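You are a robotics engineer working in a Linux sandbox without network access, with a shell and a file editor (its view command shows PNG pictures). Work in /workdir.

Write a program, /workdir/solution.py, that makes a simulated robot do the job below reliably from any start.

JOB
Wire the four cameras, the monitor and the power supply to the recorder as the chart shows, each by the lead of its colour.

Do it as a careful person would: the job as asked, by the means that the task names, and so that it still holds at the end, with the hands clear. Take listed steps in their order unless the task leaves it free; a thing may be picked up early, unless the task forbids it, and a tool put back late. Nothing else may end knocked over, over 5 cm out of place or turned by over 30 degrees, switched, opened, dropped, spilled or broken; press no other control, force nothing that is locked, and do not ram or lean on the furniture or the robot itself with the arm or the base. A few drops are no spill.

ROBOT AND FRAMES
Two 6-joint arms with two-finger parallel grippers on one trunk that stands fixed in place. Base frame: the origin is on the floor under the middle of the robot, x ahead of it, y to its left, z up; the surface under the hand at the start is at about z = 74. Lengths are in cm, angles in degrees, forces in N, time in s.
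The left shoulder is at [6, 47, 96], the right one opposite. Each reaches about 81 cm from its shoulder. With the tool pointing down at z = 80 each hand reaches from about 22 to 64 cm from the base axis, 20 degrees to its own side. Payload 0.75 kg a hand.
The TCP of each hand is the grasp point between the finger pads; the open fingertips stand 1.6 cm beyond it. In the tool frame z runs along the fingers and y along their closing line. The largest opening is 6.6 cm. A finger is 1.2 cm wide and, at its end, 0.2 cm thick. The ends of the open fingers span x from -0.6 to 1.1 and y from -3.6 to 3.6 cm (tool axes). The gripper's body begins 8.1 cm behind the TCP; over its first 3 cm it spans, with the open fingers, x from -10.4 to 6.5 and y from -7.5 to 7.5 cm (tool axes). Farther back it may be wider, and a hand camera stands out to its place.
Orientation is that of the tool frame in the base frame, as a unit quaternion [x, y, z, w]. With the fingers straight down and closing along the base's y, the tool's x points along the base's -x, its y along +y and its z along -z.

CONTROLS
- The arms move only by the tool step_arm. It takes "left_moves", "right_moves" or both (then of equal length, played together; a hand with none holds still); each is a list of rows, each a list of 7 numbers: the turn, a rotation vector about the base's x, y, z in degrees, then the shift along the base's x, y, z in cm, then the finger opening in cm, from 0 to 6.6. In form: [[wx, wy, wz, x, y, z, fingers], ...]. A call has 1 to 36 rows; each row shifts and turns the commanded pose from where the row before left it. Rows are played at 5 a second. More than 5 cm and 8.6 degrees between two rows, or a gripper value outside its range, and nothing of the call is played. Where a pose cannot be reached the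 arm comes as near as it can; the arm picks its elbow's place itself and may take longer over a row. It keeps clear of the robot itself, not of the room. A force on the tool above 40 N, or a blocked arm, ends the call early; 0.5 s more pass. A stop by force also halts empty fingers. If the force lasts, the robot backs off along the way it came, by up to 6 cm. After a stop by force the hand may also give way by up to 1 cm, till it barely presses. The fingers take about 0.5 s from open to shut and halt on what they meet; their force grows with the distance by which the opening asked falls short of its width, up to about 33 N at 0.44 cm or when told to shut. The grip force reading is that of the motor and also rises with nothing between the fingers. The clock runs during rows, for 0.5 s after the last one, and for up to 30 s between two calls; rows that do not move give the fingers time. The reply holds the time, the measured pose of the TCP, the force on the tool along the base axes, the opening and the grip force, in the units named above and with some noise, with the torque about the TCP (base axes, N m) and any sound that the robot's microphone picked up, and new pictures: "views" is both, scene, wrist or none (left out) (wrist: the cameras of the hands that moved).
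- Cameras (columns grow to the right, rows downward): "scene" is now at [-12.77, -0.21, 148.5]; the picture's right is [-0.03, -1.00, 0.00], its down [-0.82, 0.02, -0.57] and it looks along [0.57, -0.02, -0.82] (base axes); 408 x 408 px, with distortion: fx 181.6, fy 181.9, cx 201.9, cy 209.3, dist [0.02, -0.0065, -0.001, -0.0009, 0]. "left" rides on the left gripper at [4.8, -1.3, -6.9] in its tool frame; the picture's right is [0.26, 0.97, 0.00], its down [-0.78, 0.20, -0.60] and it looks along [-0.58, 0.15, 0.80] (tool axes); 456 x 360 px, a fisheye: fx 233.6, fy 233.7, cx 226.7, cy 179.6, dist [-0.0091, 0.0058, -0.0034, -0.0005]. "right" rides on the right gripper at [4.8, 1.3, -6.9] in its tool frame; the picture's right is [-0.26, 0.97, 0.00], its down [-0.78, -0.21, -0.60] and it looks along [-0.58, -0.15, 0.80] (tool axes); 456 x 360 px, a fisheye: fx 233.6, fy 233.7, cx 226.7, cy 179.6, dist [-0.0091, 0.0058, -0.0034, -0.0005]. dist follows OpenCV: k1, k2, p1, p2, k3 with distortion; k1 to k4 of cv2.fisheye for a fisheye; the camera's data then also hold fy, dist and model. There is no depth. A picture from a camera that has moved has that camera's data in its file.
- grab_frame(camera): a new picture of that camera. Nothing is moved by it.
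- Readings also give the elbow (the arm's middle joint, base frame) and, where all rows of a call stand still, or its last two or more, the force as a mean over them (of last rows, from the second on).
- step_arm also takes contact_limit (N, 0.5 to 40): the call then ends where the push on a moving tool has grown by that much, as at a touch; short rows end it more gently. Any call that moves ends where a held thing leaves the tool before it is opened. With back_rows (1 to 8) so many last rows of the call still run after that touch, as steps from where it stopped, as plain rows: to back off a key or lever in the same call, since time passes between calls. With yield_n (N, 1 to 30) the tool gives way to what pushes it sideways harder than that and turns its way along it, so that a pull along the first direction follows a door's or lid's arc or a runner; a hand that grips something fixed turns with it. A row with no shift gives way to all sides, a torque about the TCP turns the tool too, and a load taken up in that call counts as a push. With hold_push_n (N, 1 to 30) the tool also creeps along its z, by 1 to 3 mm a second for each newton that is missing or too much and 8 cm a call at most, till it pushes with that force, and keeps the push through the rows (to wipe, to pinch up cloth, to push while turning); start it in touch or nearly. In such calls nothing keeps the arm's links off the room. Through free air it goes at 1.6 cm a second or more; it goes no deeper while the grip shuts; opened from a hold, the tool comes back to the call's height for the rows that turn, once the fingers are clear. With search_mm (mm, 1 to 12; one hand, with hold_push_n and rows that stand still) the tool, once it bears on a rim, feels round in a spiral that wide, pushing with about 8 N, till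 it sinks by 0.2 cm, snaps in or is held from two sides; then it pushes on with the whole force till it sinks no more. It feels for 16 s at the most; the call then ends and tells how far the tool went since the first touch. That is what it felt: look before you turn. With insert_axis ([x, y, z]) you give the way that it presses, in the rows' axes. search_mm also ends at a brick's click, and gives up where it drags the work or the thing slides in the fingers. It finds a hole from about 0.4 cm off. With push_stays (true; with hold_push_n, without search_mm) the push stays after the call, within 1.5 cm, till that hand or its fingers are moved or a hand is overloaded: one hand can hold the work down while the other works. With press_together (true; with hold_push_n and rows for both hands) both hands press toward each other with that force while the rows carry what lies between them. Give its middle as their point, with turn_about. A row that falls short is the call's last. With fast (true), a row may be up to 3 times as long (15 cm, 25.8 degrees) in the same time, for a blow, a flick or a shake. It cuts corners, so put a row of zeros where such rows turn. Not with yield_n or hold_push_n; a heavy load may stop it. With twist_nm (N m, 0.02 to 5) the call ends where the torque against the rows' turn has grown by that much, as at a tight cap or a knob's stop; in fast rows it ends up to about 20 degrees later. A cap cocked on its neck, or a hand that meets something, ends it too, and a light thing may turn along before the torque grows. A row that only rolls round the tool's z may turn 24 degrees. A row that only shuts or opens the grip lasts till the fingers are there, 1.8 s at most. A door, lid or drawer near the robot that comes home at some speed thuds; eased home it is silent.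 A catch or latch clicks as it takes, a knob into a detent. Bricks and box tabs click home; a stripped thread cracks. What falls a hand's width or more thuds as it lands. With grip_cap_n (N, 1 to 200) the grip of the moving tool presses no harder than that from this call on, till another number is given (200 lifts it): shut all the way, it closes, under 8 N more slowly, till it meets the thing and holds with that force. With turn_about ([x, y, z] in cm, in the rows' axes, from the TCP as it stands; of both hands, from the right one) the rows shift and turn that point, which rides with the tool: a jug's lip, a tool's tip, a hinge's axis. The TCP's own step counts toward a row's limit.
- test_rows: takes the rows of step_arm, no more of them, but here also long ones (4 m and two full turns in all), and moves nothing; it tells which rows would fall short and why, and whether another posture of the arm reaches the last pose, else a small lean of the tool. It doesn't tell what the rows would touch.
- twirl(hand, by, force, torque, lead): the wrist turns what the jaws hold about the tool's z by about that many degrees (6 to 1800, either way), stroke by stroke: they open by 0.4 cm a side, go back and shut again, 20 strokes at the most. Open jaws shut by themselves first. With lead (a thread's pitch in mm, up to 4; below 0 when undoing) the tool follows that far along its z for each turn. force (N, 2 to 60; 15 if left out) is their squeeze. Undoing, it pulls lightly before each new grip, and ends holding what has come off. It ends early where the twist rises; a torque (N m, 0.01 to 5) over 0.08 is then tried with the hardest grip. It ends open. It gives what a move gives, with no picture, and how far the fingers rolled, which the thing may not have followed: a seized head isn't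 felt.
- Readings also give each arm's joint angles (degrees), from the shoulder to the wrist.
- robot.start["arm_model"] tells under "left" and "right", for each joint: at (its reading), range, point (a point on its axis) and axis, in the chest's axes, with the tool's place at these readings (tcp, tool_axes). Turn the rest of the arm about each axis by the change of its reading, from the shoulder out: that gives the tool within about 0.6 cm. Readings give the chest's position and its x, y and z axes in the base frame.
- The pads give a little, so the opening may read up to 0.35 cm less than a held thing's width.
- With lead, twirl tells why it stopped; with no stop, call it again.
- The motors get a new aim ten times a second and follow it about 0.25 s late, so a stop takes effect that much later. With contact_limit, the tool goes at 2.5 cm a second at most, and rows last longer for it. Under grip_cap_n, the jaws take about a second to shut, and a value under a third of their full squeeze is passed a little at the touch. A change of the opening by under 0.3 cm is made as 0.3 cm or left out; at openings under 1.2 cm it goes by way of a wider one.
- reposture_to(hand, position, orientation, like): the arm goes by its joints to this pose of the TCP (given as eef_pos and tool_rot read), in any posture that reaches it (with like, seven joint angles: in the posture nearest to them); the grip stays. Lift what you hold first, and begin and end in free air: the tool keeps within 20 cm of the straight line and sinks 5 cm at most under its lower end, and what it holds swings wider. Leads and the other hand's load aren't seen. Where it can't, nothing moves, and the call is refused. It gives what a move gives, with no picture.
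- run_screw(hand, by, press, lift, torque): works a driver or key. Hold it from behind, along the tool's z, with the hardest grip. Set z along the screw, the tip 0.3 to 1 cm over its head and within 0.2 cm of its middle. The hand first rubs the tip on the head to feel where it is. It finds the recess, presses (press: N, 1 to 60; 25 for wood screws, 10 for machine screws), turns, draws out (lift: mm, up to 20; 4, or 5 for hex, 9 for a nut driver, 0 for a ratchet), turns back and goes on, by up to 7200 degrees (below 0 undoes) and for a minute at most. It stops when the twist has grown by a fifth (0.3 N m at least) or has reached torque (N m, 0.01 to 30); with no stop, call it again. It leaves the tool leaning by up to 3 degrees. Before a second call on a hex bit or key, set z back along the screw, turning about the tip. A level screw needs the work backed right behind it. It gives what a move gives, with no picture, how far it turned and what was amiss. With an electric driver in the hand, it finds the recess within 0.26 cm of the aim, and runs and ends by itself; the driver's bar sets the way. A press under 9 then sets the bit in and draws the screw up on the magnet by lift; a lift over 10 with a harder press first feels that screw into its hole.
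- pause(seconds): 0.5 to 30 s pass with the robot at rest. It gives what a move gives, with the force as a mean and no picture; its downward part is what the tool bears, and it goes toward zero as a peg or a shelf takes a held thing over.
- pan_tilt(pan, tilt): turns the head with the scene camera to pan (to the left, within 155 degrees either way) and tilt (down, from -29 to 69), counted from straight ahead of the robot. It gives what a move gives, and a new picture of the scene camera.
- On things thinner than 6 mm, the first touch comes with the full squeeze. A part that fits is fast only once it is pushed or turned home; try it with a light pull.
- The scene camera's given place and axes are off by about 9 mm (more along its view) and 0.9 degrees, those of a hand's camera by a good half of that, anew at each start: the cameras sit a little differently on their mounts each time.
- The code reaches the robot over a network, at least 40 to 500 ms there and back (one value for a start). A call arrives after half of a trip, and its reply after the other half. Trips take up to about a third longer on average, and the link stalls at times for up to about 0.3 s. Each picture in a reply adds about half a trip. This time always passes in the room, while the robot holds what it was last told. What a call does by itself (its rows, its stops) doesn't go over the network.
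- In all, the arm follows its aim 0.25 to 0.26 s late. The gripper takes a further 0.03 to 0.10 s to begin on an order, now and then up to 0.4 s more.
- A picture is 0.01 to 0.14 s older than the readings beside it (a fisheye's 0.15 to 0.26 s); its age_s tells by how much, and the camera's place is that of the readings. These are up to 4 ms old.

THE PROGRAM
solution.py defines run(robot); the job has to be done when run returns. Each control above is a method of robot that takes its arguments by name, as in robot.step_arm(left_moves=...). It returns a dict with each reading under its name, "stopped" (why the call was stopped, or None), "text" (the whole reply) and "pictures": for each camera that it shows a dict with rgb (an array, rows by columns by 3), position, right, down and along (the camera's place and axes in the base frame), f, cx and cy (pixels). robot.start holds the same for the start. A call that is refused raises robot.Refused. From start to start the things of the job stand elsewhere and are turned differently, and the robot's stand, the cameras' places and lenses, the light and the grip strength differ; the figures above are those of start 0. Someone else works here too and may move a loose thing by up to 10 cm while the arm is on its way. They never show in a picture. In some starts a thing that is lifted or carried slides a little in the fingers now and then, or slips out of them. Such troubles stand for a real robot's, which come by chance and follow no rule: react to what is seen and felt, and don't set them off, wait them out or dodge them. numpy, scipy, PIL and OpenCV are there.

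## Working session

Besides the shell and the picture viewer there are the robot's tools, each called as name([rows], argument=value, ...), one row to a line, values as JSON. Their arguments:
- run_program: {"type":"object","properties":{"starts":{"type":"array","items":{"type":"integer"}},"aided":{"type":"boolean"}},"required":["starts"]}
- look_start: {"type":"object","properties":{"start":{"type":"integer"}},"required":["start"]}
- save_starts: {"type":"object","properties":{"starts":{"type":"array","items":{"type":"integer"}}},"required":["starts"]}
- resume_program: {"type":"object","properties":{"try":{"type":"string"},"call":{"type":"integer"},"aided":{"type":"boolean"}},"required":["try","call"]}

Start 0 reads:
t: 0.0
left_eef_pos: [31.94, 14.97, 101.43]
left_tool_rot: [0.001, 1.0, 0.005, -0.005]
left_wrist_force: [-0.2, -0.4, 0.5]
left_torque: [0.05, 0.02, -0.01]
left_grip_width: 6.59
left_grip_force: 0.1
left_joint angles: [50.9, 11.2, 0.0, 84.3, 0.1, 85.4, 50.7]
left_elbow: [13.41, 37.9, 124.3]
right_eef_pos: [32.14, -14.56, 102.03]
right_tool_rot: [-0.003, 1.0, -0.004, -0.004]
right_wrist_force: [-0.2, -0.6, -0.7]
right_torque: [0.05, 0.03, 0.01]
right_grip_width: 6.59
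right_grip_force: 0.1
right_joint angles: [51.1, 11.9, 0.0, 82.2, 0.1, 86.7, 50.8]
right_elbow: [13.5, -37.7, 124.09]
chest position: [-0.01, 0.01, 95.99]
chest axes: [[1.0, 0.0, 0.0], [0.0, 1.0, 0.0], [0.0, 0.0, 1.0]]
head pan, tilt: [-1.5, 55.1]
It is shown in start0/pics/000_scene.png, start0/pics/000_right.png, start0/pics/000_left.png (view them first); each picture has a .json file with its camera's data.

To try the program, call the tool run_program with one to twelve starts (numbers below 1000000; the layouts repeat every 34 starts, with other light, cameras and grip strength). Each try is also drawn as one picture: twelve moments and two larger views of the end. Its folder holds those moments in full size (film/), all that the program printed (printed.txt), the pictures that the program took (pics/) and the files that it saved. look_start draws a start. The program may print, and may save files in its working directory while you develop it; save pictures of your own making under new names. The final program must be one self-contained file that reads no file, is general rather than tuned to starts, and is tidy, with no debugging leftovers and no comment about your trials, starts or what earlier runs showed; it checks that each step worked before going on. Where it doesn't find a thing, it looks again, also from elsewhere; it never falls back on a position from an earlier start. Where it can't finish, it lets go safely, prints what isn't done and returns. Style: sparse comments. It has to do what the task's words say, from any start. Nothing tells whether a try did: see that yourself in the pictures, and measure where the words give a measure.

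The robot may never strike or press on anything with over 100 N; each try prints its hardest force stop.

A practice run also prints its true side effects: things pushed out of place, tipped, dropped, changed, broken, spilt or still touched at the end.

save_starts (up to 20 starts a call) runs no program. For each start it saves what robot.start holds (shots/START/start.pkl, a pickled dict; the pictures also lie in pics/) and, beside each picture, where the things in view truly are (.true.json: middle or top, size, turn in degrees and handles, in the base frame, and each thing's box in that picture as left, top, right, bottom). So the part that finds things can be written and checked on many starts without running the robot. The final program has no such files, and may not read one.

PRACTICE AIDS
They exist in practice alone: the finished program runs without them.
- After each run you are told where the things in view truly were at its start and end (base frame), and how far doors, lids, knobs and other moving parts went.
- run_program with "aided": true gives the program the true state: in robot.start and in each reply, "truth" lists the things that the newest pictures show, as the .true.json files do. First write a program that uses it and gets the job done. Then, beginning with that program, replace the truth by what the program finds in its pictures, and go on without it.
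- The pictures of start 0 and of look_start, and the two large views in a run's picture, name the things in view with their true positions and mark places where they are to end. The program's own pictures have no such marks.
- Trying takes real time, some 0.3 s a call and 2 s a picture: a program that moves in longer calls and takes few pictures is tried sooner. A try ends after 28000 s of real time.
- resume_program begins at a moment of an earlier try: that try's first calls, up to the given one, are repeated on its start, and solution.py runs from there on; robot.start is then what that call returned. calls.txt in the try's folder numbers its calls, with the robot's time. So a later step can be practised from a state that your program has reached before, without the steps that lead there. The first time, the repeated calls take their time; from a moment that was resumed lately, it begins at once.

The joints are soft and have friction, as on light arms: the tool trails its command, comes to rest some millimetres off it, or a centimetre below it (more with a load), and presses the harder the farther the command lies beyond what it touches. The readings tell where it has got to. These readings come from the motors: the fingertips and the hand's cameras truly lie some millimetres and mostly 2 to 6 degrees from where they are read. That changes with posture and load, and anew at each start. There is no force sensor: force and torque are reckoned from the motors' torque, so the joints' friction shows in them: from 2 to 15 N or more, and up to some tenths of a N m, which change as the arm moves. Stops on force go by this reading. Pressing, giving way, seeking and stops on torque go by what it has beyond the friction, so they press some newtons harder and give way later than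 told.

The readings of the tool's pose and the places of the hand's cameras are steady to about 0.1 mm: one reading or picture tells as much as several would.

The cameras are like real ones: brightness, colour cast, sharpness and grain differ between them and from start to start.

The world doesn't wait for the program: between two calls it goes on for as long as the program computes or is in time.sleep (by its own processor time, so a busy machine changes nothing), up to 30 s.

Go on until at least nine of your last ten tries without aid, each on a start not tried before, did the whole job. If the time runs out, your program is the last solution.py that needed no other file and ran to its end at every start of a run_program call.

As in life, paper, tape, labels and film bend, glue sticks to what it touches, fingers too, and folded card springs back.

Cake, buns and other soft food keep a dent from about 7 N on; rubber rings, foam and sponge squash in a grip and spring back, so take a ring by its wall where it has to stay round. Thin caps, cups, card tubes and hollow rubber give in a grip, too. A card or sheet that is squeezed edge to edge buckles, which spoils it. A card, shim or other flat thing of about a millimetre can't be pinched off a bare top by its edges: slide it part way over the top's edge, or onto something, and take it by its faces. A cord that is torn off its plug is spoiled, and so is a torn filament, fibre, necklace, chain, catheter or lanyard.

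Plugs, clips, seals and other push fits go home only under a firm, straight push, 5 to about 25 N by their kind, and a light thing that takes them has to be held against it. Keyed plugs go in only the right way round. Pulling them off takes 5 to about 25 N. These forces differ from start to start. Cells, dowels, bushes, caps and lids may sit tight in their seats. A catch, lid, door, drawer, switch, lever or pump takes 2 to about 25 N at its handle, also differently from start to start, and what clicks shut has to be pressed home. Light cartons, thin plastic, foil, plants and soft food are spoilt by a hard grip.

```bash
cd /workdir; ls -laR . | head -50; cat start0/pics/*.json; nproc; python3 --version; free -g
```

```text
.:
total 16
drwxr-xr-x  4 agent agent 4096 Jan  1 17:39 .
drwxr-xr-x 22 root  root  4096 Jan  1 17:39 ..
drwxr-xr-x  2 agent agent 4096 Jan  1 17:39 pics
drwxr-xr-x  3 agent agent 4096 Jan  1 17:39 start0

./pics:
total 8
drwxr-xr-x 2 agent agent 4096 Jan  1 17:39 .
drwxr-xr-x 4 agent agent 4096 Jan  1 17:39 ..

./start0:
total 12
drwxr-xr-x 3 agent agent 4096 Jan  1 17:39 .
drwxr-xr-x 4 agent agent 4096 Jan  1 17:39 ..
drwxr-xr-x 2 agent agent 4096 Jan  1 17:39 pics

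./start0/pics:
total 724
drwxr-xr-x 2 agent agent   4096 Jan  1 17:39 .
drwxr-xr-x 3 agent agent   4096 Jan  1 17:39 ..
-rw-r--r-- 1 agent agent    273 Jan  1  1970 000_left.json
-rw-r--r-- 1 agent agent 241518 Jan  1  1970 000_left.png
-rw-r--r-- 1 agent agent    276 Jan  1  1970 000_right.json
-rw-r--r-- 1 agent agent 233356 Jan  1  1970 000_right.png
-rw-r--r-- 1 agent agent    272 Jan  1  1970 000_scene.json
-rw-r--r-- 1 agent agent 242539 Jan  1  1970 000_scene.png
{"position": [27.16, 13.61, 108.39], "right": [-0.2549, 0.9669, 0.0145], "down": [0.7833, 0.1977, 0.5894], "along": [0.567, 0.1616, -0.8077], "f": 233.6, "cx": 226.7, "cy": 179.6, "fy": 233.7, "dist": [-0.0091, 0.0058, -0.0034, -0.0005], "model": "fisheye", "age_s": 0.191}{"position": [27.41, -13.27, 109.07], "right": [0.2494, 0.9683, -0.0107], "down": [0.7825, -0.195, 0.5914], "along": [0.5705, -0.1559, -0.8063], "f": 233.6, "cx": 226.7, "cy": 179.6, "fy": 233.7, "dist": [-0.0091, 0.0058, -0.0034, -0.0005], "model": "fisheye", "age_s": 0.214}{"position": [-12.77, -0.21, 148.5], "right": [-0.0269, -0.9996, 0.0], "down": [-0.8197, 0.0221, -0.5724], "along": [0.5721, -0.0154, -0.82], "f": 181.6, "cx": 201.9, "cy": 209.3, "fy": 181.9, "dist": [0.02, -0.0065, -0.001, -0.0009, 0], "model": "radial", "age_s": 0.039}2
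Python 3.13.15
               total        used        free      shared  buff/cache   available
Mem:               3           0           3           0           0           3
Swap:              0           0           0
```

View /workdir/start0/pics/000_scene.png

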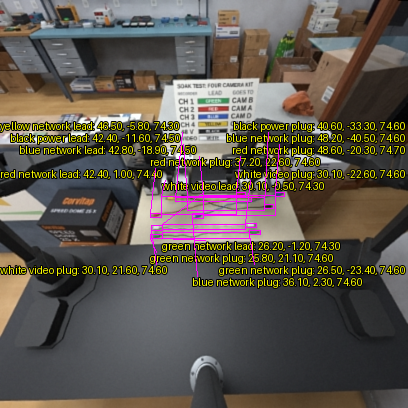

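View /workdir/start0/pics/000_right.png

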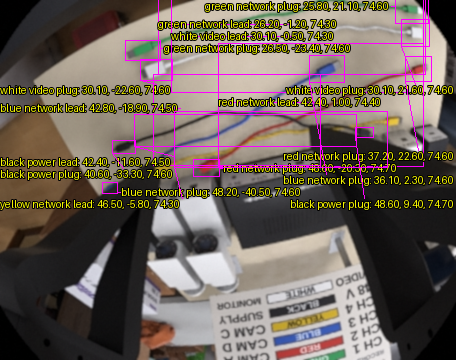

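View /workdir/start0/pics/000_left.png

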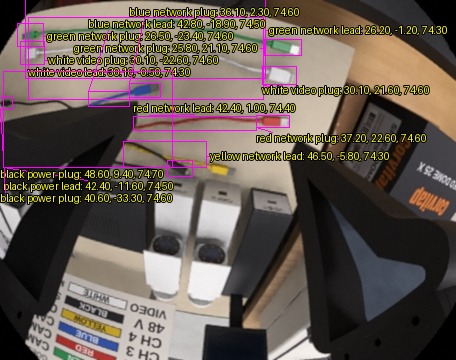

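save_starts(starts=[0,1,2,3,4,5,6,7,8,9,10,11,12,13,14,15,16,17,18,19])

```text
shots/0: start.pkl, pics/000_scene.true.json, pics/000_right.true.json, pics/000_left.true.json
shots/1: start.pkl, pics/000_scene.true.json, pics/000_right.true.json, pics/000_left.true.json
shots/2: start.pkl, pics/000_scene.true.json, pics/000_right.true.json, pics/000_left.true.json
shots/3: start.pkl, pics/000_scene.true.json, pics/000_right.true.json, pics/000_left.true.json
shots/4: start.pkl, pics/000_scene.true.json, pics/000_right.true.json, pics/000_left.true.json
shots/5: start.pkl, pics/000_scene.true.json, pics/000_right.true.json, pics/000_left.true.json
shots/6: start.pkl, pics/000_scene.true.json, pics/000_right.true.json, pics/000_left.true.json
shots/7: start.pkl, pics/000_scene.true.json, pics/000_right.true.json, pics/000_left.true.json
shots/8: start.pkl, pics/000_scene.true.json, pics/000_right.true.json, pics/000_left.true.json
shots/9: start.pkl, pics/000_scene.true.json, pics/000_right.true.json, pics/000_left.true.json
shots/10: start.pkl, pics/000_scene.true.json, pics/000_right.true.json, pics/000_left.true.json
shots/11: start.pkl, pics/000_scene.true.json, pics/000_right.true.json, pics/000_left.true.json
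shots/12: start.pkl, pics/000_scene.true.json, pics/000_right.true.json, pics/000_left.true.json
shots/13: start.pkl, pics/000_scene.true.json, pics/000_right.true.json, pics/000_left.true.json
shots/14: start.pkl, pics/000_scene.true.json, pics/000_right.true.json, pics/000_left.true.json
shots/15: start.pkl, pics/000_scene.true.json, pics/000_right.true.json, pics/000_left.true.json
shots/16: start.pkl, pics/000_scene.true.json, pics/000_right.true.json, pics/000_left.true.json
shots/17: start.pkl, pics/000_scene.true.json, pics/000_right.true.json, pics/000_left.true.json
shots/18: start.pkl, pics/000_scene.true.json, pics/000_right.true.json, pics/000_left.true.json
shots/19: start.pkl, pics/000_scene.true.json, pics/000_right.true.json, pics/000_left.true.json
```

look_start(start=1)

```text
t: 0.0
left_eef_pos: [31.97, 15.03, 104.3]
left_tool_rot: [0.003, 1.0, 0.006, -0.005]
left_wrist_force: [0.2, -0.3, 0.8]
left_torque: [0.01, -0.01, 0.03]
left_grip_width: 6.59
left_grip_force: 0.1
left_joint angles: [50.9, 10.8, 0.0, 79.3, 0.0, 90.8, 50.6]
left_elbow: [13.23, 38.09, 124.41]
right_eef_pos: [31.59, -15.72, 102.46]
right_tool_rot: [-0.001, 1.0, -0.006, -0.004]
right_wrist_force: [-0.8, -0.3, 0.5]
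right_torque: [0.01, -0.02, -0.01]
right_grip_width: 6.59
right_grip_force: 0.0
right_joint angles: [50.7, 9.5, 0.0, 84.7, 0.0, 86.7, 50.5]
right_elbow: [12.8, -38.6, 124.6]
chest position: [0.0, 0.0, 96.01]
chest axes: [[1.0, -0.0004, 0.0], [0.0004, 1.0, 0.0], [0.0, 0.0, 1.0]]
head pan, tilt: [-2.4, 54.7]
pictures: runs/002_start1/pics/000_scene.png, runs/002_start1/pics/000_right.png, runs/002_start1/pics/000_left.png
```

```bash
cd /workdir; ls -R shots/0; for f in shots/0/pics/*.true.json; do echo $f; cat $f; echo; done; python3 -c "
import pickle
d=pickle.load(open('shots/0/start.pkl','rb'))
for k,v in d.items():
    if k!='pictures': print(k, repr(v)[:2500])
print({k:(list(v.keys())) for k,v in d['pictures'].items()})
"; pip list 2>/dev/null
```

```text
shots/0:
pics
start.pkl

shots/0/pics:
000_left.json
000_left.png
000_left.true.json
000_right.json
000_right.png
000_right.true.json
000_scene.json
000_scene.png
000_scene.true.json
shots/0/pics/000_left.true.json
{"time_s": 0.0, "things": [{"name": "green network lead", "centre": [26.2, -1.2, 74.3], "corners": [[26.5, -21.1, 74.6], [26.5, -21.1, 74.6], [25.9, 18.7, 74.6], [25.9, 18.7, 74.6]], "top_z": 74.6, "box": [25, -6, 265, 78]}, {"name": "green network plug", "centre": [25.8, 21.1, 74.6], "size": [1.4, 1.2, 5.1], "yaw": 1.0, "tilt": 90, "foot_top_z": [74.0, 75.2], "box": [264, 39, 301, 55]}, {"name": "green network plug", "centre": [26.5, -23.4, 74.6], "size": [1.4, 1.2, 5.1], "yaw": -179.0, "tilt": 90, "foot_top_z": [74.0, 75.2], "box": [17, 23, 43, 46]}, {"name": "white video lead", "centre": [30.1, -0.5, 74.3], "corners": [[30.1, -20.4, 74.6], [30.1, -20.4, 74.6], [30.1, 19.4, 74.6], [30.1, 19.4, 74.6]], "top_z": 74.6, "box": [28, 17, 263, 99]}, {"name": "white video plug", "centre": [30.1, 21.6, 74.6],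 "size": [2.0, 1.2, 4.7], "yaw": 0.0, "tilt": 90, "foot_top_z": [74.0, 75.2], "box": [262, 66, 296, 84]}, {"name": "white video plug", "centre": [30.1, -22.6, 74.6], "size": [2.0, 1.2, 4.7], "yaw": 180.0, "tilt": 90, "foot_top_z": [74.0, 75.2], "box": [20, 41, 44, 64]}, {"name": "red network lead", "centre": [42.4, 1.0, 74.4], "corners": [[47.9, -18.1, 74.8], [47.9, -18.1, 74.8], [37.7, 20.3, 74.6], [37.7, 20.3, 74.6]], "top_z": 74.8, "box": [133, 116, 256, 130]}, {"name": "red network plug", "centre": [37.2, 22.6, 74.6], "size": [1.4, 1.2, 5.1], "yaw": 12.0, "tilt": 90, "foot_top_z": [74.0, 75.2], "box": [256, 115, 289, 127]}, {"name": "red network plug", "centre": [48.6, -20.3, 74.7], "size": [1.4, 1.2, 5.1], "yaw": -161.0, "tilt": 86, "foot_top_z": [73.9, 75.4]}, {"name": "blue network lead", "centre": [42.8, -18.9, 74.5], "corners": [[47.8, -38.2, 74.6], [47.8, -38.2, 74.6], [36.8, 0.0, 74.6], [36.8, 0.0, 74.6]], "top_z": 74.8, "box": [88, 91, 129, 106]}, {"name": "blue network plug", "centre": [36.1, 2.3, 74.6], "size": [1.4, 1.2, 5.1], "yaw": 19.0, "tilt": 90, "foot_top_z": [74.0, 75.2], "box": [129, 83, 160, 97]}, {"name": "blue network plug", "centre": [48.2, -40.5, 74.6], "size": [1.4, 1.2, 5.1], "yaw": -169.0, "tilt": 90, "foot_top_z": [74.0, 75.2]}, {"name": "black power lead", "centre": [42.4, -11.6, 74.5], "corners": [[40.5, -31.1, 74.6], [47.8, 7.4, 74.8], [47.8, 7.4, 74.8], [40.5, -31.1, 74.6]], "top_z": 74.8, "box": [3, 71, 172, 167]}, {"name": "black power plug", "centre": [48.6, 9.4, 74.7], "size": [1.2, 1.2, 4.8], "yaw": -23.0, "tilt": 87, "foot_top_z": [73.9, 75.4], "box": [167, 160, 192, 176]}, {"name": "black power plug", "centre": [40.6, -33.3, 74.6], "size": [1.2, 1.2, 4.8], "yaw": -179.0, "tilt": 90, "foot_top_z": [74.0, 75.2], "box": [-2, 97, 12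, 109]}, {"name": "yellow network lead", "centre": [46.5, -5.8, 74.3], "corners": [[46.6, -25.7, 74.6], [46.6, -25.7, 74.6], [47.3, 14.1, 74.6], [47.3, 14.1, 74.6]], "top_z": 74.6, "box": [123, 141, 206, 167]}]}
shots/0/pics/000_right.true.json
{"time_s": 0.0, "things": [{"name": "green network lead", "centre": [26.2, -1.2, 74.3], "corners": [[26.5, -21.1, 74.6], [26.5, -21.1, 74.6], [25.9, 18.7, 74.6], [25.9, 18.7, 74.6]], "top_z": 74.6, "box": [158, -26, 425, 74]}, {"name": "green network plug", "centre": [25.8, 21.1, 74.6], "size": [1.4, 1.2, 5.1], "yaw": 1.0, "tilt": 90, "foot_top_z": [74.0, 75.2], "box": [395, -5, 428, 23]}, {"name": "green network plug", "centre": [26.5, -23.4, 74.6], "size": [1.4, 1.2, 5.1], "yaw": -179.0, "tilt": 90, "foot_top_z": [74.0, 75.2], "box": [125, 40, 160, 60]}, {"name": "white video lead", "centre": [30.1, -0.5, 74.3], "corners": [[30.1, -20.4, 74.6], [30.1, -20.4, 74.6], [30.1, 19.4, 74.6], [30.1, 19.4, 74.6]], "top_z": 74.6, "box": [171, -2, 423, 92]}, {"name": "white video plug", "centre": [30.1, 21.6, 74.6], "size": [2.0, 1.2, 4.7], "yaw": 0.0, "tilt": 90, "foot_top_z": [74.0, 75.2], "box": [401, 19, 429, 46]}, {"name": "white video plug", "centre": [30.1, -22.6, 74.6], "size": [2.0, 1.2, 4.7], "yaw": 180.0, "tilt": 90, "foot_top_z": [74.0, 75.2], "box": [140, 59, 172, 80]}, {"name": "red network lead", "centre": [42.4, 1.0, 74.4], "corners": [[47.9, -18.1, 74.8], [47.9, -18.1, 74.8], [37.7, 20.3, 74.6], [37.7, 20.3, 74.6]], "top_z": 74.8, "box": [218, 43, 423, 166]}, {"name": "red network plug", "centre": [37.2, 22.6, 74.6], "size": [1.4, 1.2, 5.1], "yaw": 12.0, "tilt": 90, "foot_top_z": [74.0, 75.2], "box": [405, 56, 431, 81]}, {"name": "red network plug", "centre": [48.6, -20.3, 74.7], "size": [1.4, 1.2, 5.1], "yaw": -161.0, "tilt":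 86, "foot_top_z": [73.9, 75.4], "box": [193, 159, 219, 176]}, {"name": "blue network lead", "centre": [42.8, -18.9, 74.5], "corners": [[47.8, -38.2, 74.6], [47.8, -38.2, 74.6], [36.8, 0.0, 74.6], [36.8, 0.0, 74.6]], "top_z": 74.8, "box": [153, 74, 320, 165]}, {"name": "blue network plug", "centre": [36.1, 2.3, 74.6], "size": [1.4, 1.2, 5.1], "yaw": 19.0, "tilt": 90, "foot_top_z": [74.0, 75.2], "box": [309, 55, 344, 82]}, {"name": "blue network plug", "centre": [48.2, -40.5, 74.6], "size": [1.4, 1.2, 5.1], "yaw": -169.0, "tilt": 90, "foot_top_z": [74.0, 75.2], "box": [102, 182, 117, 193]}, {"name": "black power lead", "centre": [42.4, -11.6, 74.5], "corners": [[40.5, -31.1, 74.6], [47.8, 7.4, 74.8], [47.8, 7.4, 74.8], [40.5, -31.1, 74.6]], "top_z": 74.8, "box": [134, 114, 356, 146]}, {"name": "black power plug", "centre": [48.6, 9.4, 74.7], "size": [1.2, 1.2, 4.8], "yaw": -23.0, "tilt": 87, "foot_top_z": [73.9, 75.4], "box": [355, 127, 373, 137]}, {"name": "black power plug", "centre": [40.6, -33.3, 74.6], "size": [1.2, 1.2, 4.8], "yaw": -179.0, "tilt": 90, "foot_top_z": [74.0, 75.2], "box": [112, 140, 135, 153]}, {"name": "yellow network lead", "centre": [46.5, -5.8, 74.3], "corners": [[46.6, -25.7, 74.6], [46.6, -25.7, 74.6], [47.3, 14.1, 74.6], [47.3, 14.1, 74.6]], "top_z": 74.6, "box": [174, 111, 387, 167]}]}
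shots/0/pics/000_scene.true.json
{"time_s": 0.0, "things": [{"name": "green network lead", "centre": [26.2, -1.2, 74.3], "corners": [[26.5, -21.1, 74.6], [26.5, -21.1, 74.6], [25.9, 18.7, 74.6], [25.9, 18.7, 74.6]], "top_z": 74.6, "box": [162, 232, 249, 238]}, {"name": "green network plug", "centre": [25.8, 21.1, 74.6], "size": [1.4, 1.2, 5.1], "yaw": 1.0, "tilt": 90, "foot_top_z": [74.0, 75.2], "box": [150, 234, 162, 238]}, {"name": "green network plug", "centre": [26.5, -23.4, 74.6], "size": [1.4, 1.2, 5.1], "yaw": -179.0, "tilt": 90, "foot_top_z": [74.0, 75.2], "box": [249, 230, 260, 234]}, {"name": "white video lead", "centre": [30.1, -0.5, 74.3], "corners": [[30.1, -20.4, 74.6], [30.1, -20.4, 74.6], [30.1, 19.4, 74.6], [30.1, 19.4, 74.6]], "top_z": 74.6, "box": [162, 224, 245, 229]}, {"name": "white video plug", "centre": [30.1, 21.6, 74.6], "size": [2.0, 1.2, 4.7], "yaw": 0.0, "tilt": 90, "foot_top_z": [74.0, 75.2], "box": [151, 225, 162, 230]}, {"name": "white video plug", "centre": [30.1, -22.6, 74.6], "size": [2.0, 1.2, 4.7], "yaw": 180.0, "tilt": 90, "foot_top_z": [74.0, 75.2], "box": [245, 223, 256, 227]}, {"name": "red network lead", "centre": [42.4, 1.0, 74.4], "corners": [[47.9, -18.1, 74.8], [47.9, -18.1, 74.8], [37.7, 20.3, 74.6], [37.7, 20.3, 74.6]], "top_z": 74.8, "box": [161, 196, 236, 214]}, {"name": "red network plug", "centre": [37.2, 22.6, 74.6], "size": [1.4, 1.2, 5.1], "yaw": 12.0, "tilt": 90, "foot_top_z": [74.0, 75.2], "box": [150, 213, 161, 217]}, {"name": "red network plug", "centre": [48.6, -20.3, 74.7], "size": [1.4, 1.2, 5.1], "yaw": -161.0, "tilt": 86, "foot_top_z": [73.9, 75.4], "box": [236, 192, 245, 196]}, {"name": "blue network lead", "centre": [42.8, -18.9, 74.5], "corners": [[47.8, -38.2, 74.6], [47.8, -38.2, 74.6], [36.8, 0.0, 74.6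], [36.8, 0.0, 74.6]], "top_z": 74.8, "box": [203, 195, 275, 215]}, {"name": "blue network plug", "centre": [36.1, 2.3, 74.6], "size": [1.4, 1.2, 5.1], "yaw": 19.0, "tilt": 90, "foot_top_z": [74.0, 75.2], "box": [192, 213, 203, 218]}, {"name": "blue network plug", "centre": [48.2, -40.5, 74.6], "size": [1.4, 1.2, 5.1], "yaw": -169.0, "tilt": 90, "foot_top_z": [74.0, 75.2], "box": [275, 192, 284, 196]}, {"name": "black power lead", "centre": [42.4, -11.6, 74.5], "corners": [[40.5, -31.1, 74.6], [47.8, 7.4, 74.8], [47.8, 7.4, 74.8], [40.5, -31.1, 74.6]], "top_z": 74.8, "box": [187, 197, 264, 210]}, {"name": "black power plug", "centre": [48.6, 9.4, 74.7], "size": [1.2, 1.2, 4.8], "yaw": -23.0, "tilt": 87, "foot_top_z": [73.9, 75.4]}, {"name": "black power plug", "centre": [40.6, -33.3, 74.6], "size": [1.2, 1.2, 4.8], "yaw": -179.0, "tilt": 90, "foot_top_z": [74.0, 75.2], "box": [264, 204, 273, 208]}, {"name": "yellow network lead", "centre": [46.5, -5.8, 74.3], "corners": [[46.6, -25.7, 74.6], [46.6, -25.7, 74.6], [47.3, 14.1, 74.6], [47.3, 14.1, 74.6]], "top_z": 74.6, "box": [175, 197, 251, 201]}]}
stopped None
text 't: 0.0\nleft_eef_pos: [31.94, 14.97, 101.43]\nleft_tool_rot: [0.001, 1.0, 0.005, -0.005]\nleft_wrist_force: [-0.2, -0.4, 0.5]\nleft_torque: [0.05, 0.02, -0.01]\nleft_grip_width: 6.59\nleft_grip_force: 0.1\nleft_joint angles: [50.9, 11.2, 0.0, 84.3, 0.1, 85.4, 50.7]\nleft_elbow: [13.41, 37.9, 124.3]\nright_eef_pos: [32.14, -14.56, 102.03]\nright_tool_rot: [-0.003, 1.0, -0.004, -0.004]\nright_wrist_force: [-0.2, -0.6, -0.7]\nright_torque: [0.05, 0.03, 0.01]\nright_grip_width: 6.59\nright_grip_force: 0.1\nright_joint angles: [51.1, 11.9, 0.0, 82.2, 0.1, 86.7, 50.8]\nright_elbow: [13.5, -37.7, 124.09]\nchest position: [-0.01, 0.01, 95.99]\nchest axes: [[1.0, 0.0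, 0.0], [0.0, 1.0, 0.0], [0.0, 0.0, 1.0]]\nhead pan, tilt: [-1.5, 55.1]'
t 0.0
left_eef_pos [31.94, 14.97, 101.43]
left_tool_rot [0.001, 1.0, 0.005, -0.005]
left_wrist_force [-0.2, -0.4, 0.5]
left_torque [0.05, 0.02, -0.01]
left_grip_width 6.59
left_grip_force 0.1
left_joint angles [50.9, 11.2, 0.0, 84.3, 0.1, 85.4, 50.7]
left_elbow [13.41, 37.9, 124.3]
right_eef_pos [32.14, -14.56, 102.03]
right_tool_rot [-0.003, 1.0, -0.004, -0.004]
right_wrist_force [-0.2, -0.6, -0.7]
right_torque [0.05, 0.03, 0.01]
right_grip_width 6.59
right_grip_force 0.1
right_joint angles [51.1, 11.9, 0.0, 82.2, 0.1, 86.7, 50.8]
right_elbow [13.5, -37.7, 124.09]
chest position [-0.01, 0.01, 95.99]
chest axes [[1.0, 0.0, 0.0], [0.0, 1.0, 0.0], [0.0, 0.0, 1.0]]
head pan, tilt [-1.5, 55.1]
arm_model {'left': {'at': [50.94, 11.2, 0.0, 84.29, 0.13, 85.44, 50.74], 'range': [[-175.0, 175.0], [-104.0, 70.0], [0.0, 0.0], [2.0, 178.0], [-175.0, 175.0], [-105.0, 126.0], [-175.0, 175.0]], 'point': [[6.0, 47.0, -4.8], [6.0, 47.0, 0.0], [6.0, 47.0, 0.0], [13.35, 37.94, 28.27], [25.9, 22.48, 26.36], [32.17, 14.75, 25.4], [32.04, 14.87, 14.93]], 'axis': [[0.0, 0.0, -1.0], [0.7765, 0.6301, 0.0], [0.0, 0.0, 0.0], [0.7765, 0.6301, 0.0], [-0.6272, 0.773, 0.0957], [0.7764, 0.6303, -0.0023], [0.012, -0.0112, 0.9999]], 'slides': [False, False, False, False, False, False, False], 'tcp': [31.94, 14.98, 5.43], 'tool_axes': [[-0.9999, 0.0025, 0.0112], [0.0027, 0.9999, 0.0112], [-0.0112, 0.0112, -0.9999]]}, 'right': {'at': [51.12, 11.86, 0.0, 82.2, 0.07, 86.67, 50.76], 'range': [[-175.0, 175.0], [-104.0, 70.0], [0.0, 0.0], [2.0, 178.0], [-175.0, 175.0], [-105.0, 126.0], [-175.0, 175.0]], 'point': [[6.0, -47.0, -4.81], [6.0, -47.0, 0.0], [6.0, -47.0, 0.0], [13.53, -37.66, 28.13], [26.05, -22.13, 26.72], [32.31, -14.37, 26.01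], [32.22, -14.46, 15.53]], 'axis': [[0.0, 0.0, 1.0], [-0.7785, 0.6277, 0.0], [0.0, 0.0, 0.0], [-0.7785, 0.6277, 0.0], [0.6261, 0.7765, -0.0709], [-0.7784, 0.6278, 0.0013], [-0.009, -0.0091, -0.9999]], 'slides': [False, False, False, False, False, False, False], 'tcp': [32.14, -14.55, 6.03], 'tool_axes': [[-1.0, -0.0054, 0.0083], [-0.0055, 0.9999, -0.0091], [-0.0082, -0.0091, -0.9999]]}}
{'scene': ['position', 'right', 'down', 'along', 'f', 'cx', 'cy', 'fy', 'dist', 'model', 'age_s', 'rgb'], 'right': ['position', 'right', 'down', 'along', 'f', 'cx', 'cy', 'fy', 'dist', 'model', 'age_s', 'rgb'], 'left': ['position', 'right', 'down', 'along', 'f', 'cx', 'cy', 'fy', 'dist', 'model', 'age_s', 'rgb']}
```

```bash
cd /workdir; python3 -c "
import numpy, scipy, cv2, PIL
print(numpy.__version__, scipy.__version__, cv2.__version__, PIL.__version__)
for m in ['torch','sklearn','matplotlib','skimage','numba','mujoco']:
    try:
        __import__(m); print(m,'yes')
    except Exception as e: print(m,'no')
"; which gcc g++ cc
mkdir -p v tools
cat > tools/mont.py <<'E'
import sys, cv2, numpy as np
def mont(files, out, cols=3, scale=1.0, crop=None):
    ims=[]
    for f in files:
        im=cv2.imread(f) if isinstance(f,str) else f
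        if crop: im=im[crop[1]:crop[3],crop[0]:crop[2]]
        im=cv2.resize(im,None,fx=scale,fy=scale,interpolation=cv2.INTER_CUBIC)
        ims.append(im)
    h=max(i.shape[0] for i in ims); w=max(i.shape[1] for i in ims)
    rows=(len(ims)+cols-1)//cols
    M=np.zeros((rows*h,cols*w,3),np.uint8)
    for k,i in enumerate(ims):
        M[k//cols*h:k//cols*h+i.shape[0],k%cols*w:k%cols*w+i.shape[1]]=i
    cv2.imwrite(out,M)
if __name__=='__main__':
    out,cols,scale=sys.argv[1],int(sys.argv[2]),float(sys.argv[3])
    mont(sys.argv[4:],out,cols,scale)
E
python3 -c "
import sys; sys.path.insert(0,'tools')
from mont import mont
mont([f'shots/{i}/pics/000_scene.png' for i in range(6)],'v/a.png',3,2.7,(110,60,310,260))
mont([f'shots/{i}/pics/000_{c}.png' for i in range(2) for c in ('left','right')],'v/b.png',2,1.7)
"
```

```text
2.3.5 1.16.1 4.12.0 12.3.0
torch no
sklearn no
matplotlib no
skimage no
numba no
mujoco yeswhich: no gcc in (/usr/local/sbin:/usr/local/bin:/usr/sbin:/usr/bin:/sbin:/bin)
which: no g++ in (/usr/local/sbin:/usr/local/bin:/usr/sbin:/usr/bin:/sbin:/bin)
which: no cc in (/usr/local/sbin:/usr/local/bin:/usr/sbin:/usr/bin:/sbin:/bin)
```

View /workdir/v/a.png

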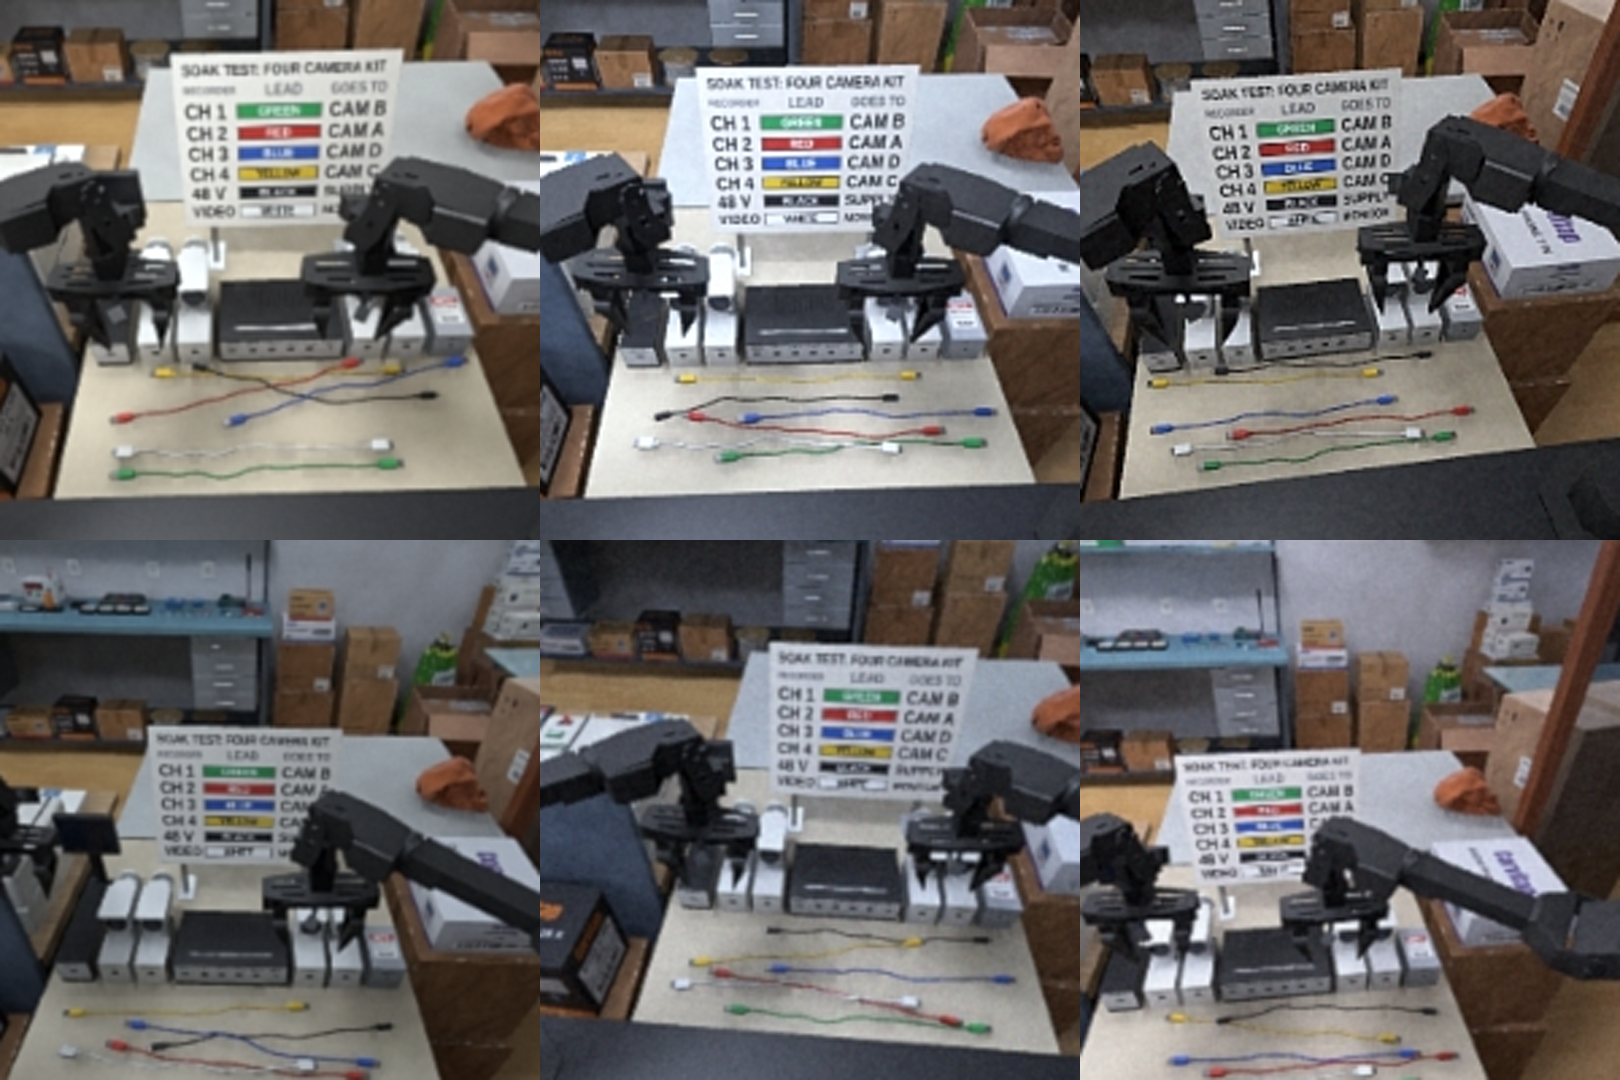

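View /workdir/v/b.png

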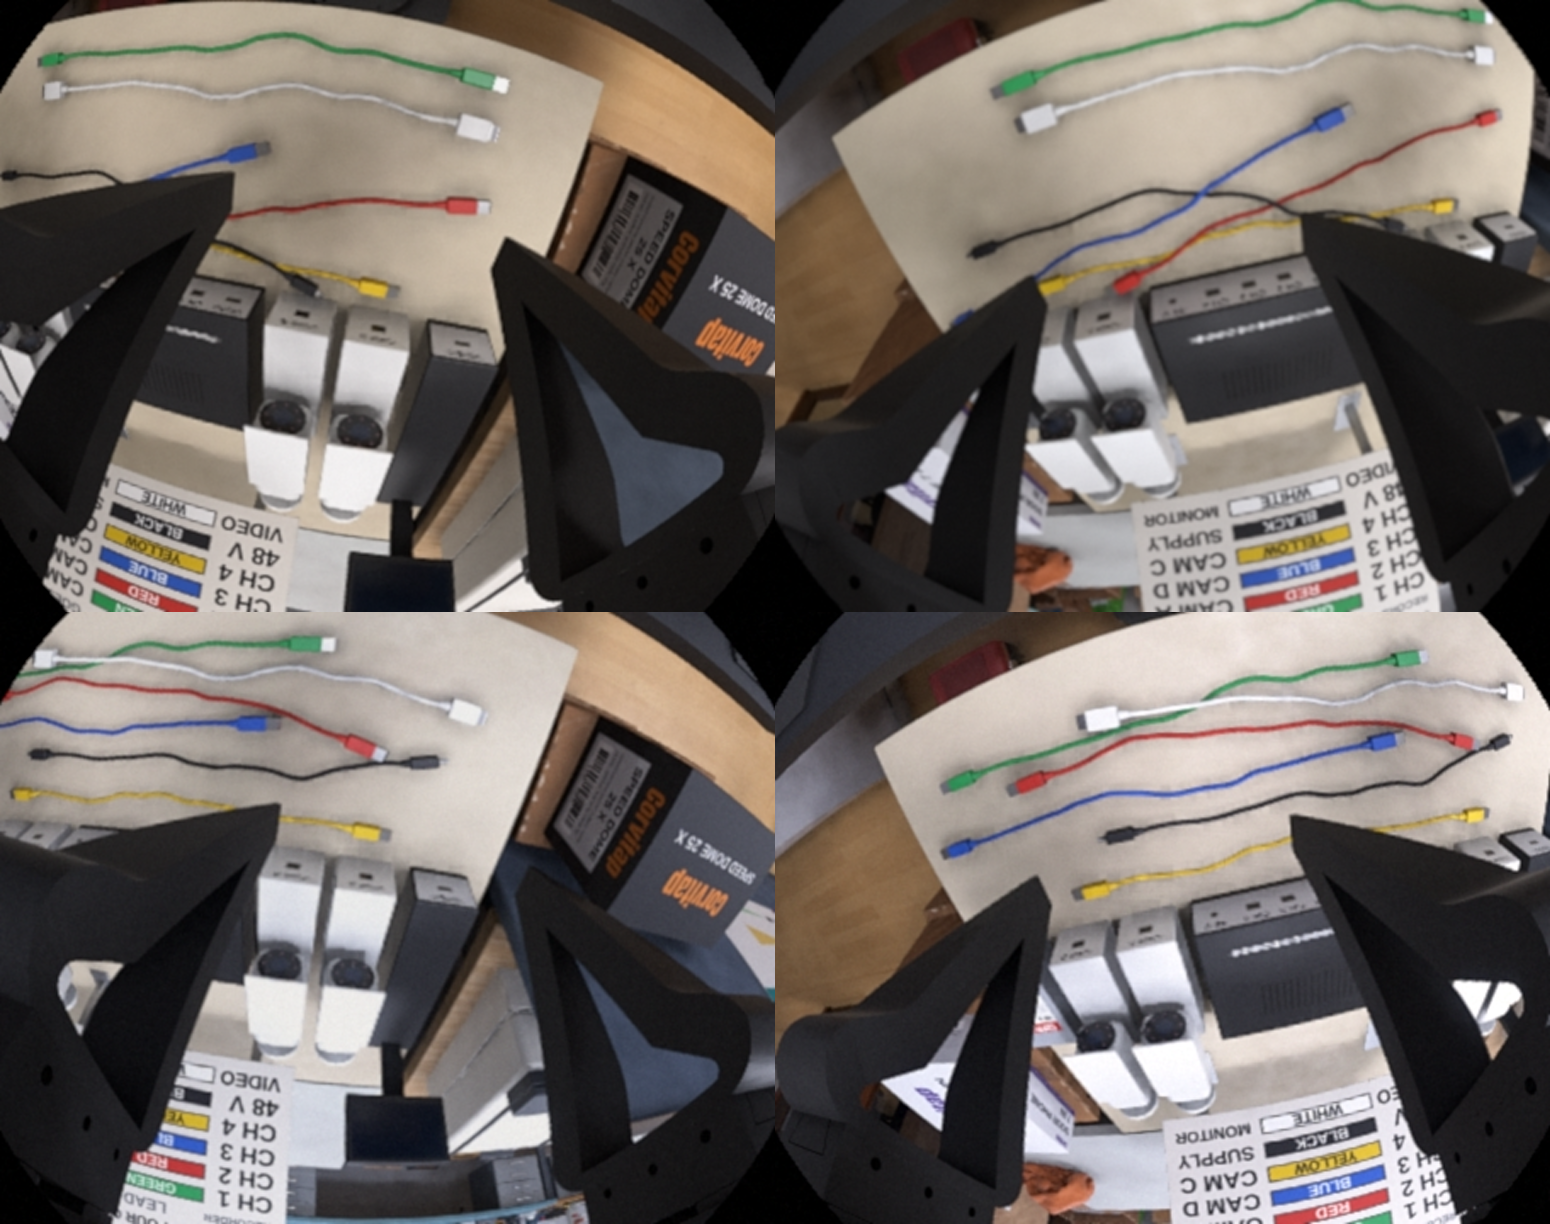

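save_starts(starts=[20,21,22,23,24,25,26,27,28,29,30,31,32,33,34,35,36,37])

```text
shots/20: start.pkl, pics/000_scene.true.json, pics/000_right.true.json, pics/000_left.true.json
shots/21: start.pkl, pics/000_scene.true.json, pics/000_right.true.json, pics/000_left.true.json
shots/22: start.pkl, pics/000_scene.true.json, pics/000_right.true.json, pics/000_left.true.json
shots/23: start.pkl, pics/000_scene.true.json, pics/000_right.true.json, pics/000_left.true.json
shots/24: start.pkl, pics/000_scene.true.json, pics/000_right.true.json, pics/000_left.true.json
shots/25: start.pkl, pics/000_scene.true.json, pics/000_right.true.json, pics/000_left.true.json
shots/26: start.pkl, pics/000_scene.true.json, pics/000_right.true.json, pics/000_left.true.json
shots/27: start.pkl, pics/000_scene.true.json, pics/000_right.true.json, pics/000_left.true.json
shots/28: start.pkl, pics/000_scene.true.json, pics/000_right.true.json, pics/000_left.true.json
shots/29: start.pkl, pics/000_scene.true.json, pics/000_right.true.json, pics/000_left.true.json
shots/30: start.pkl, pics/000_scene.true.json, pics/000_right.true.json, pics/000_left.true.json
shots/31: start.pkl, pics/000_scene.true.json, pics/000_right.true.json, pics/000_left.true.json
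shots/32: start.pkl, pics/000_scene.true.json, pics/000_right.true.json, pics/000_left.true.json
shots/33: start.pkl, pics/000_scene.true.json, pics/000_right.true.json, pics/000_left.true.json
shots/34: start.pkl, pics/000_scene.true.json, pics/000_right.true.json, pics/000_left.true.json
shots/35: start.pkl, pics/000_scene.true.json, pics/000_right.true.json, pics/000_left.true.json
shots/36: start.pkl, pics/000_scene.true.json, pics/000_right.true.json, pics/000_left.true.json
shots/37: start.pkl, pics/000_scene.true.json, pics/000_right.true.json, pics/000_left.true.json
```

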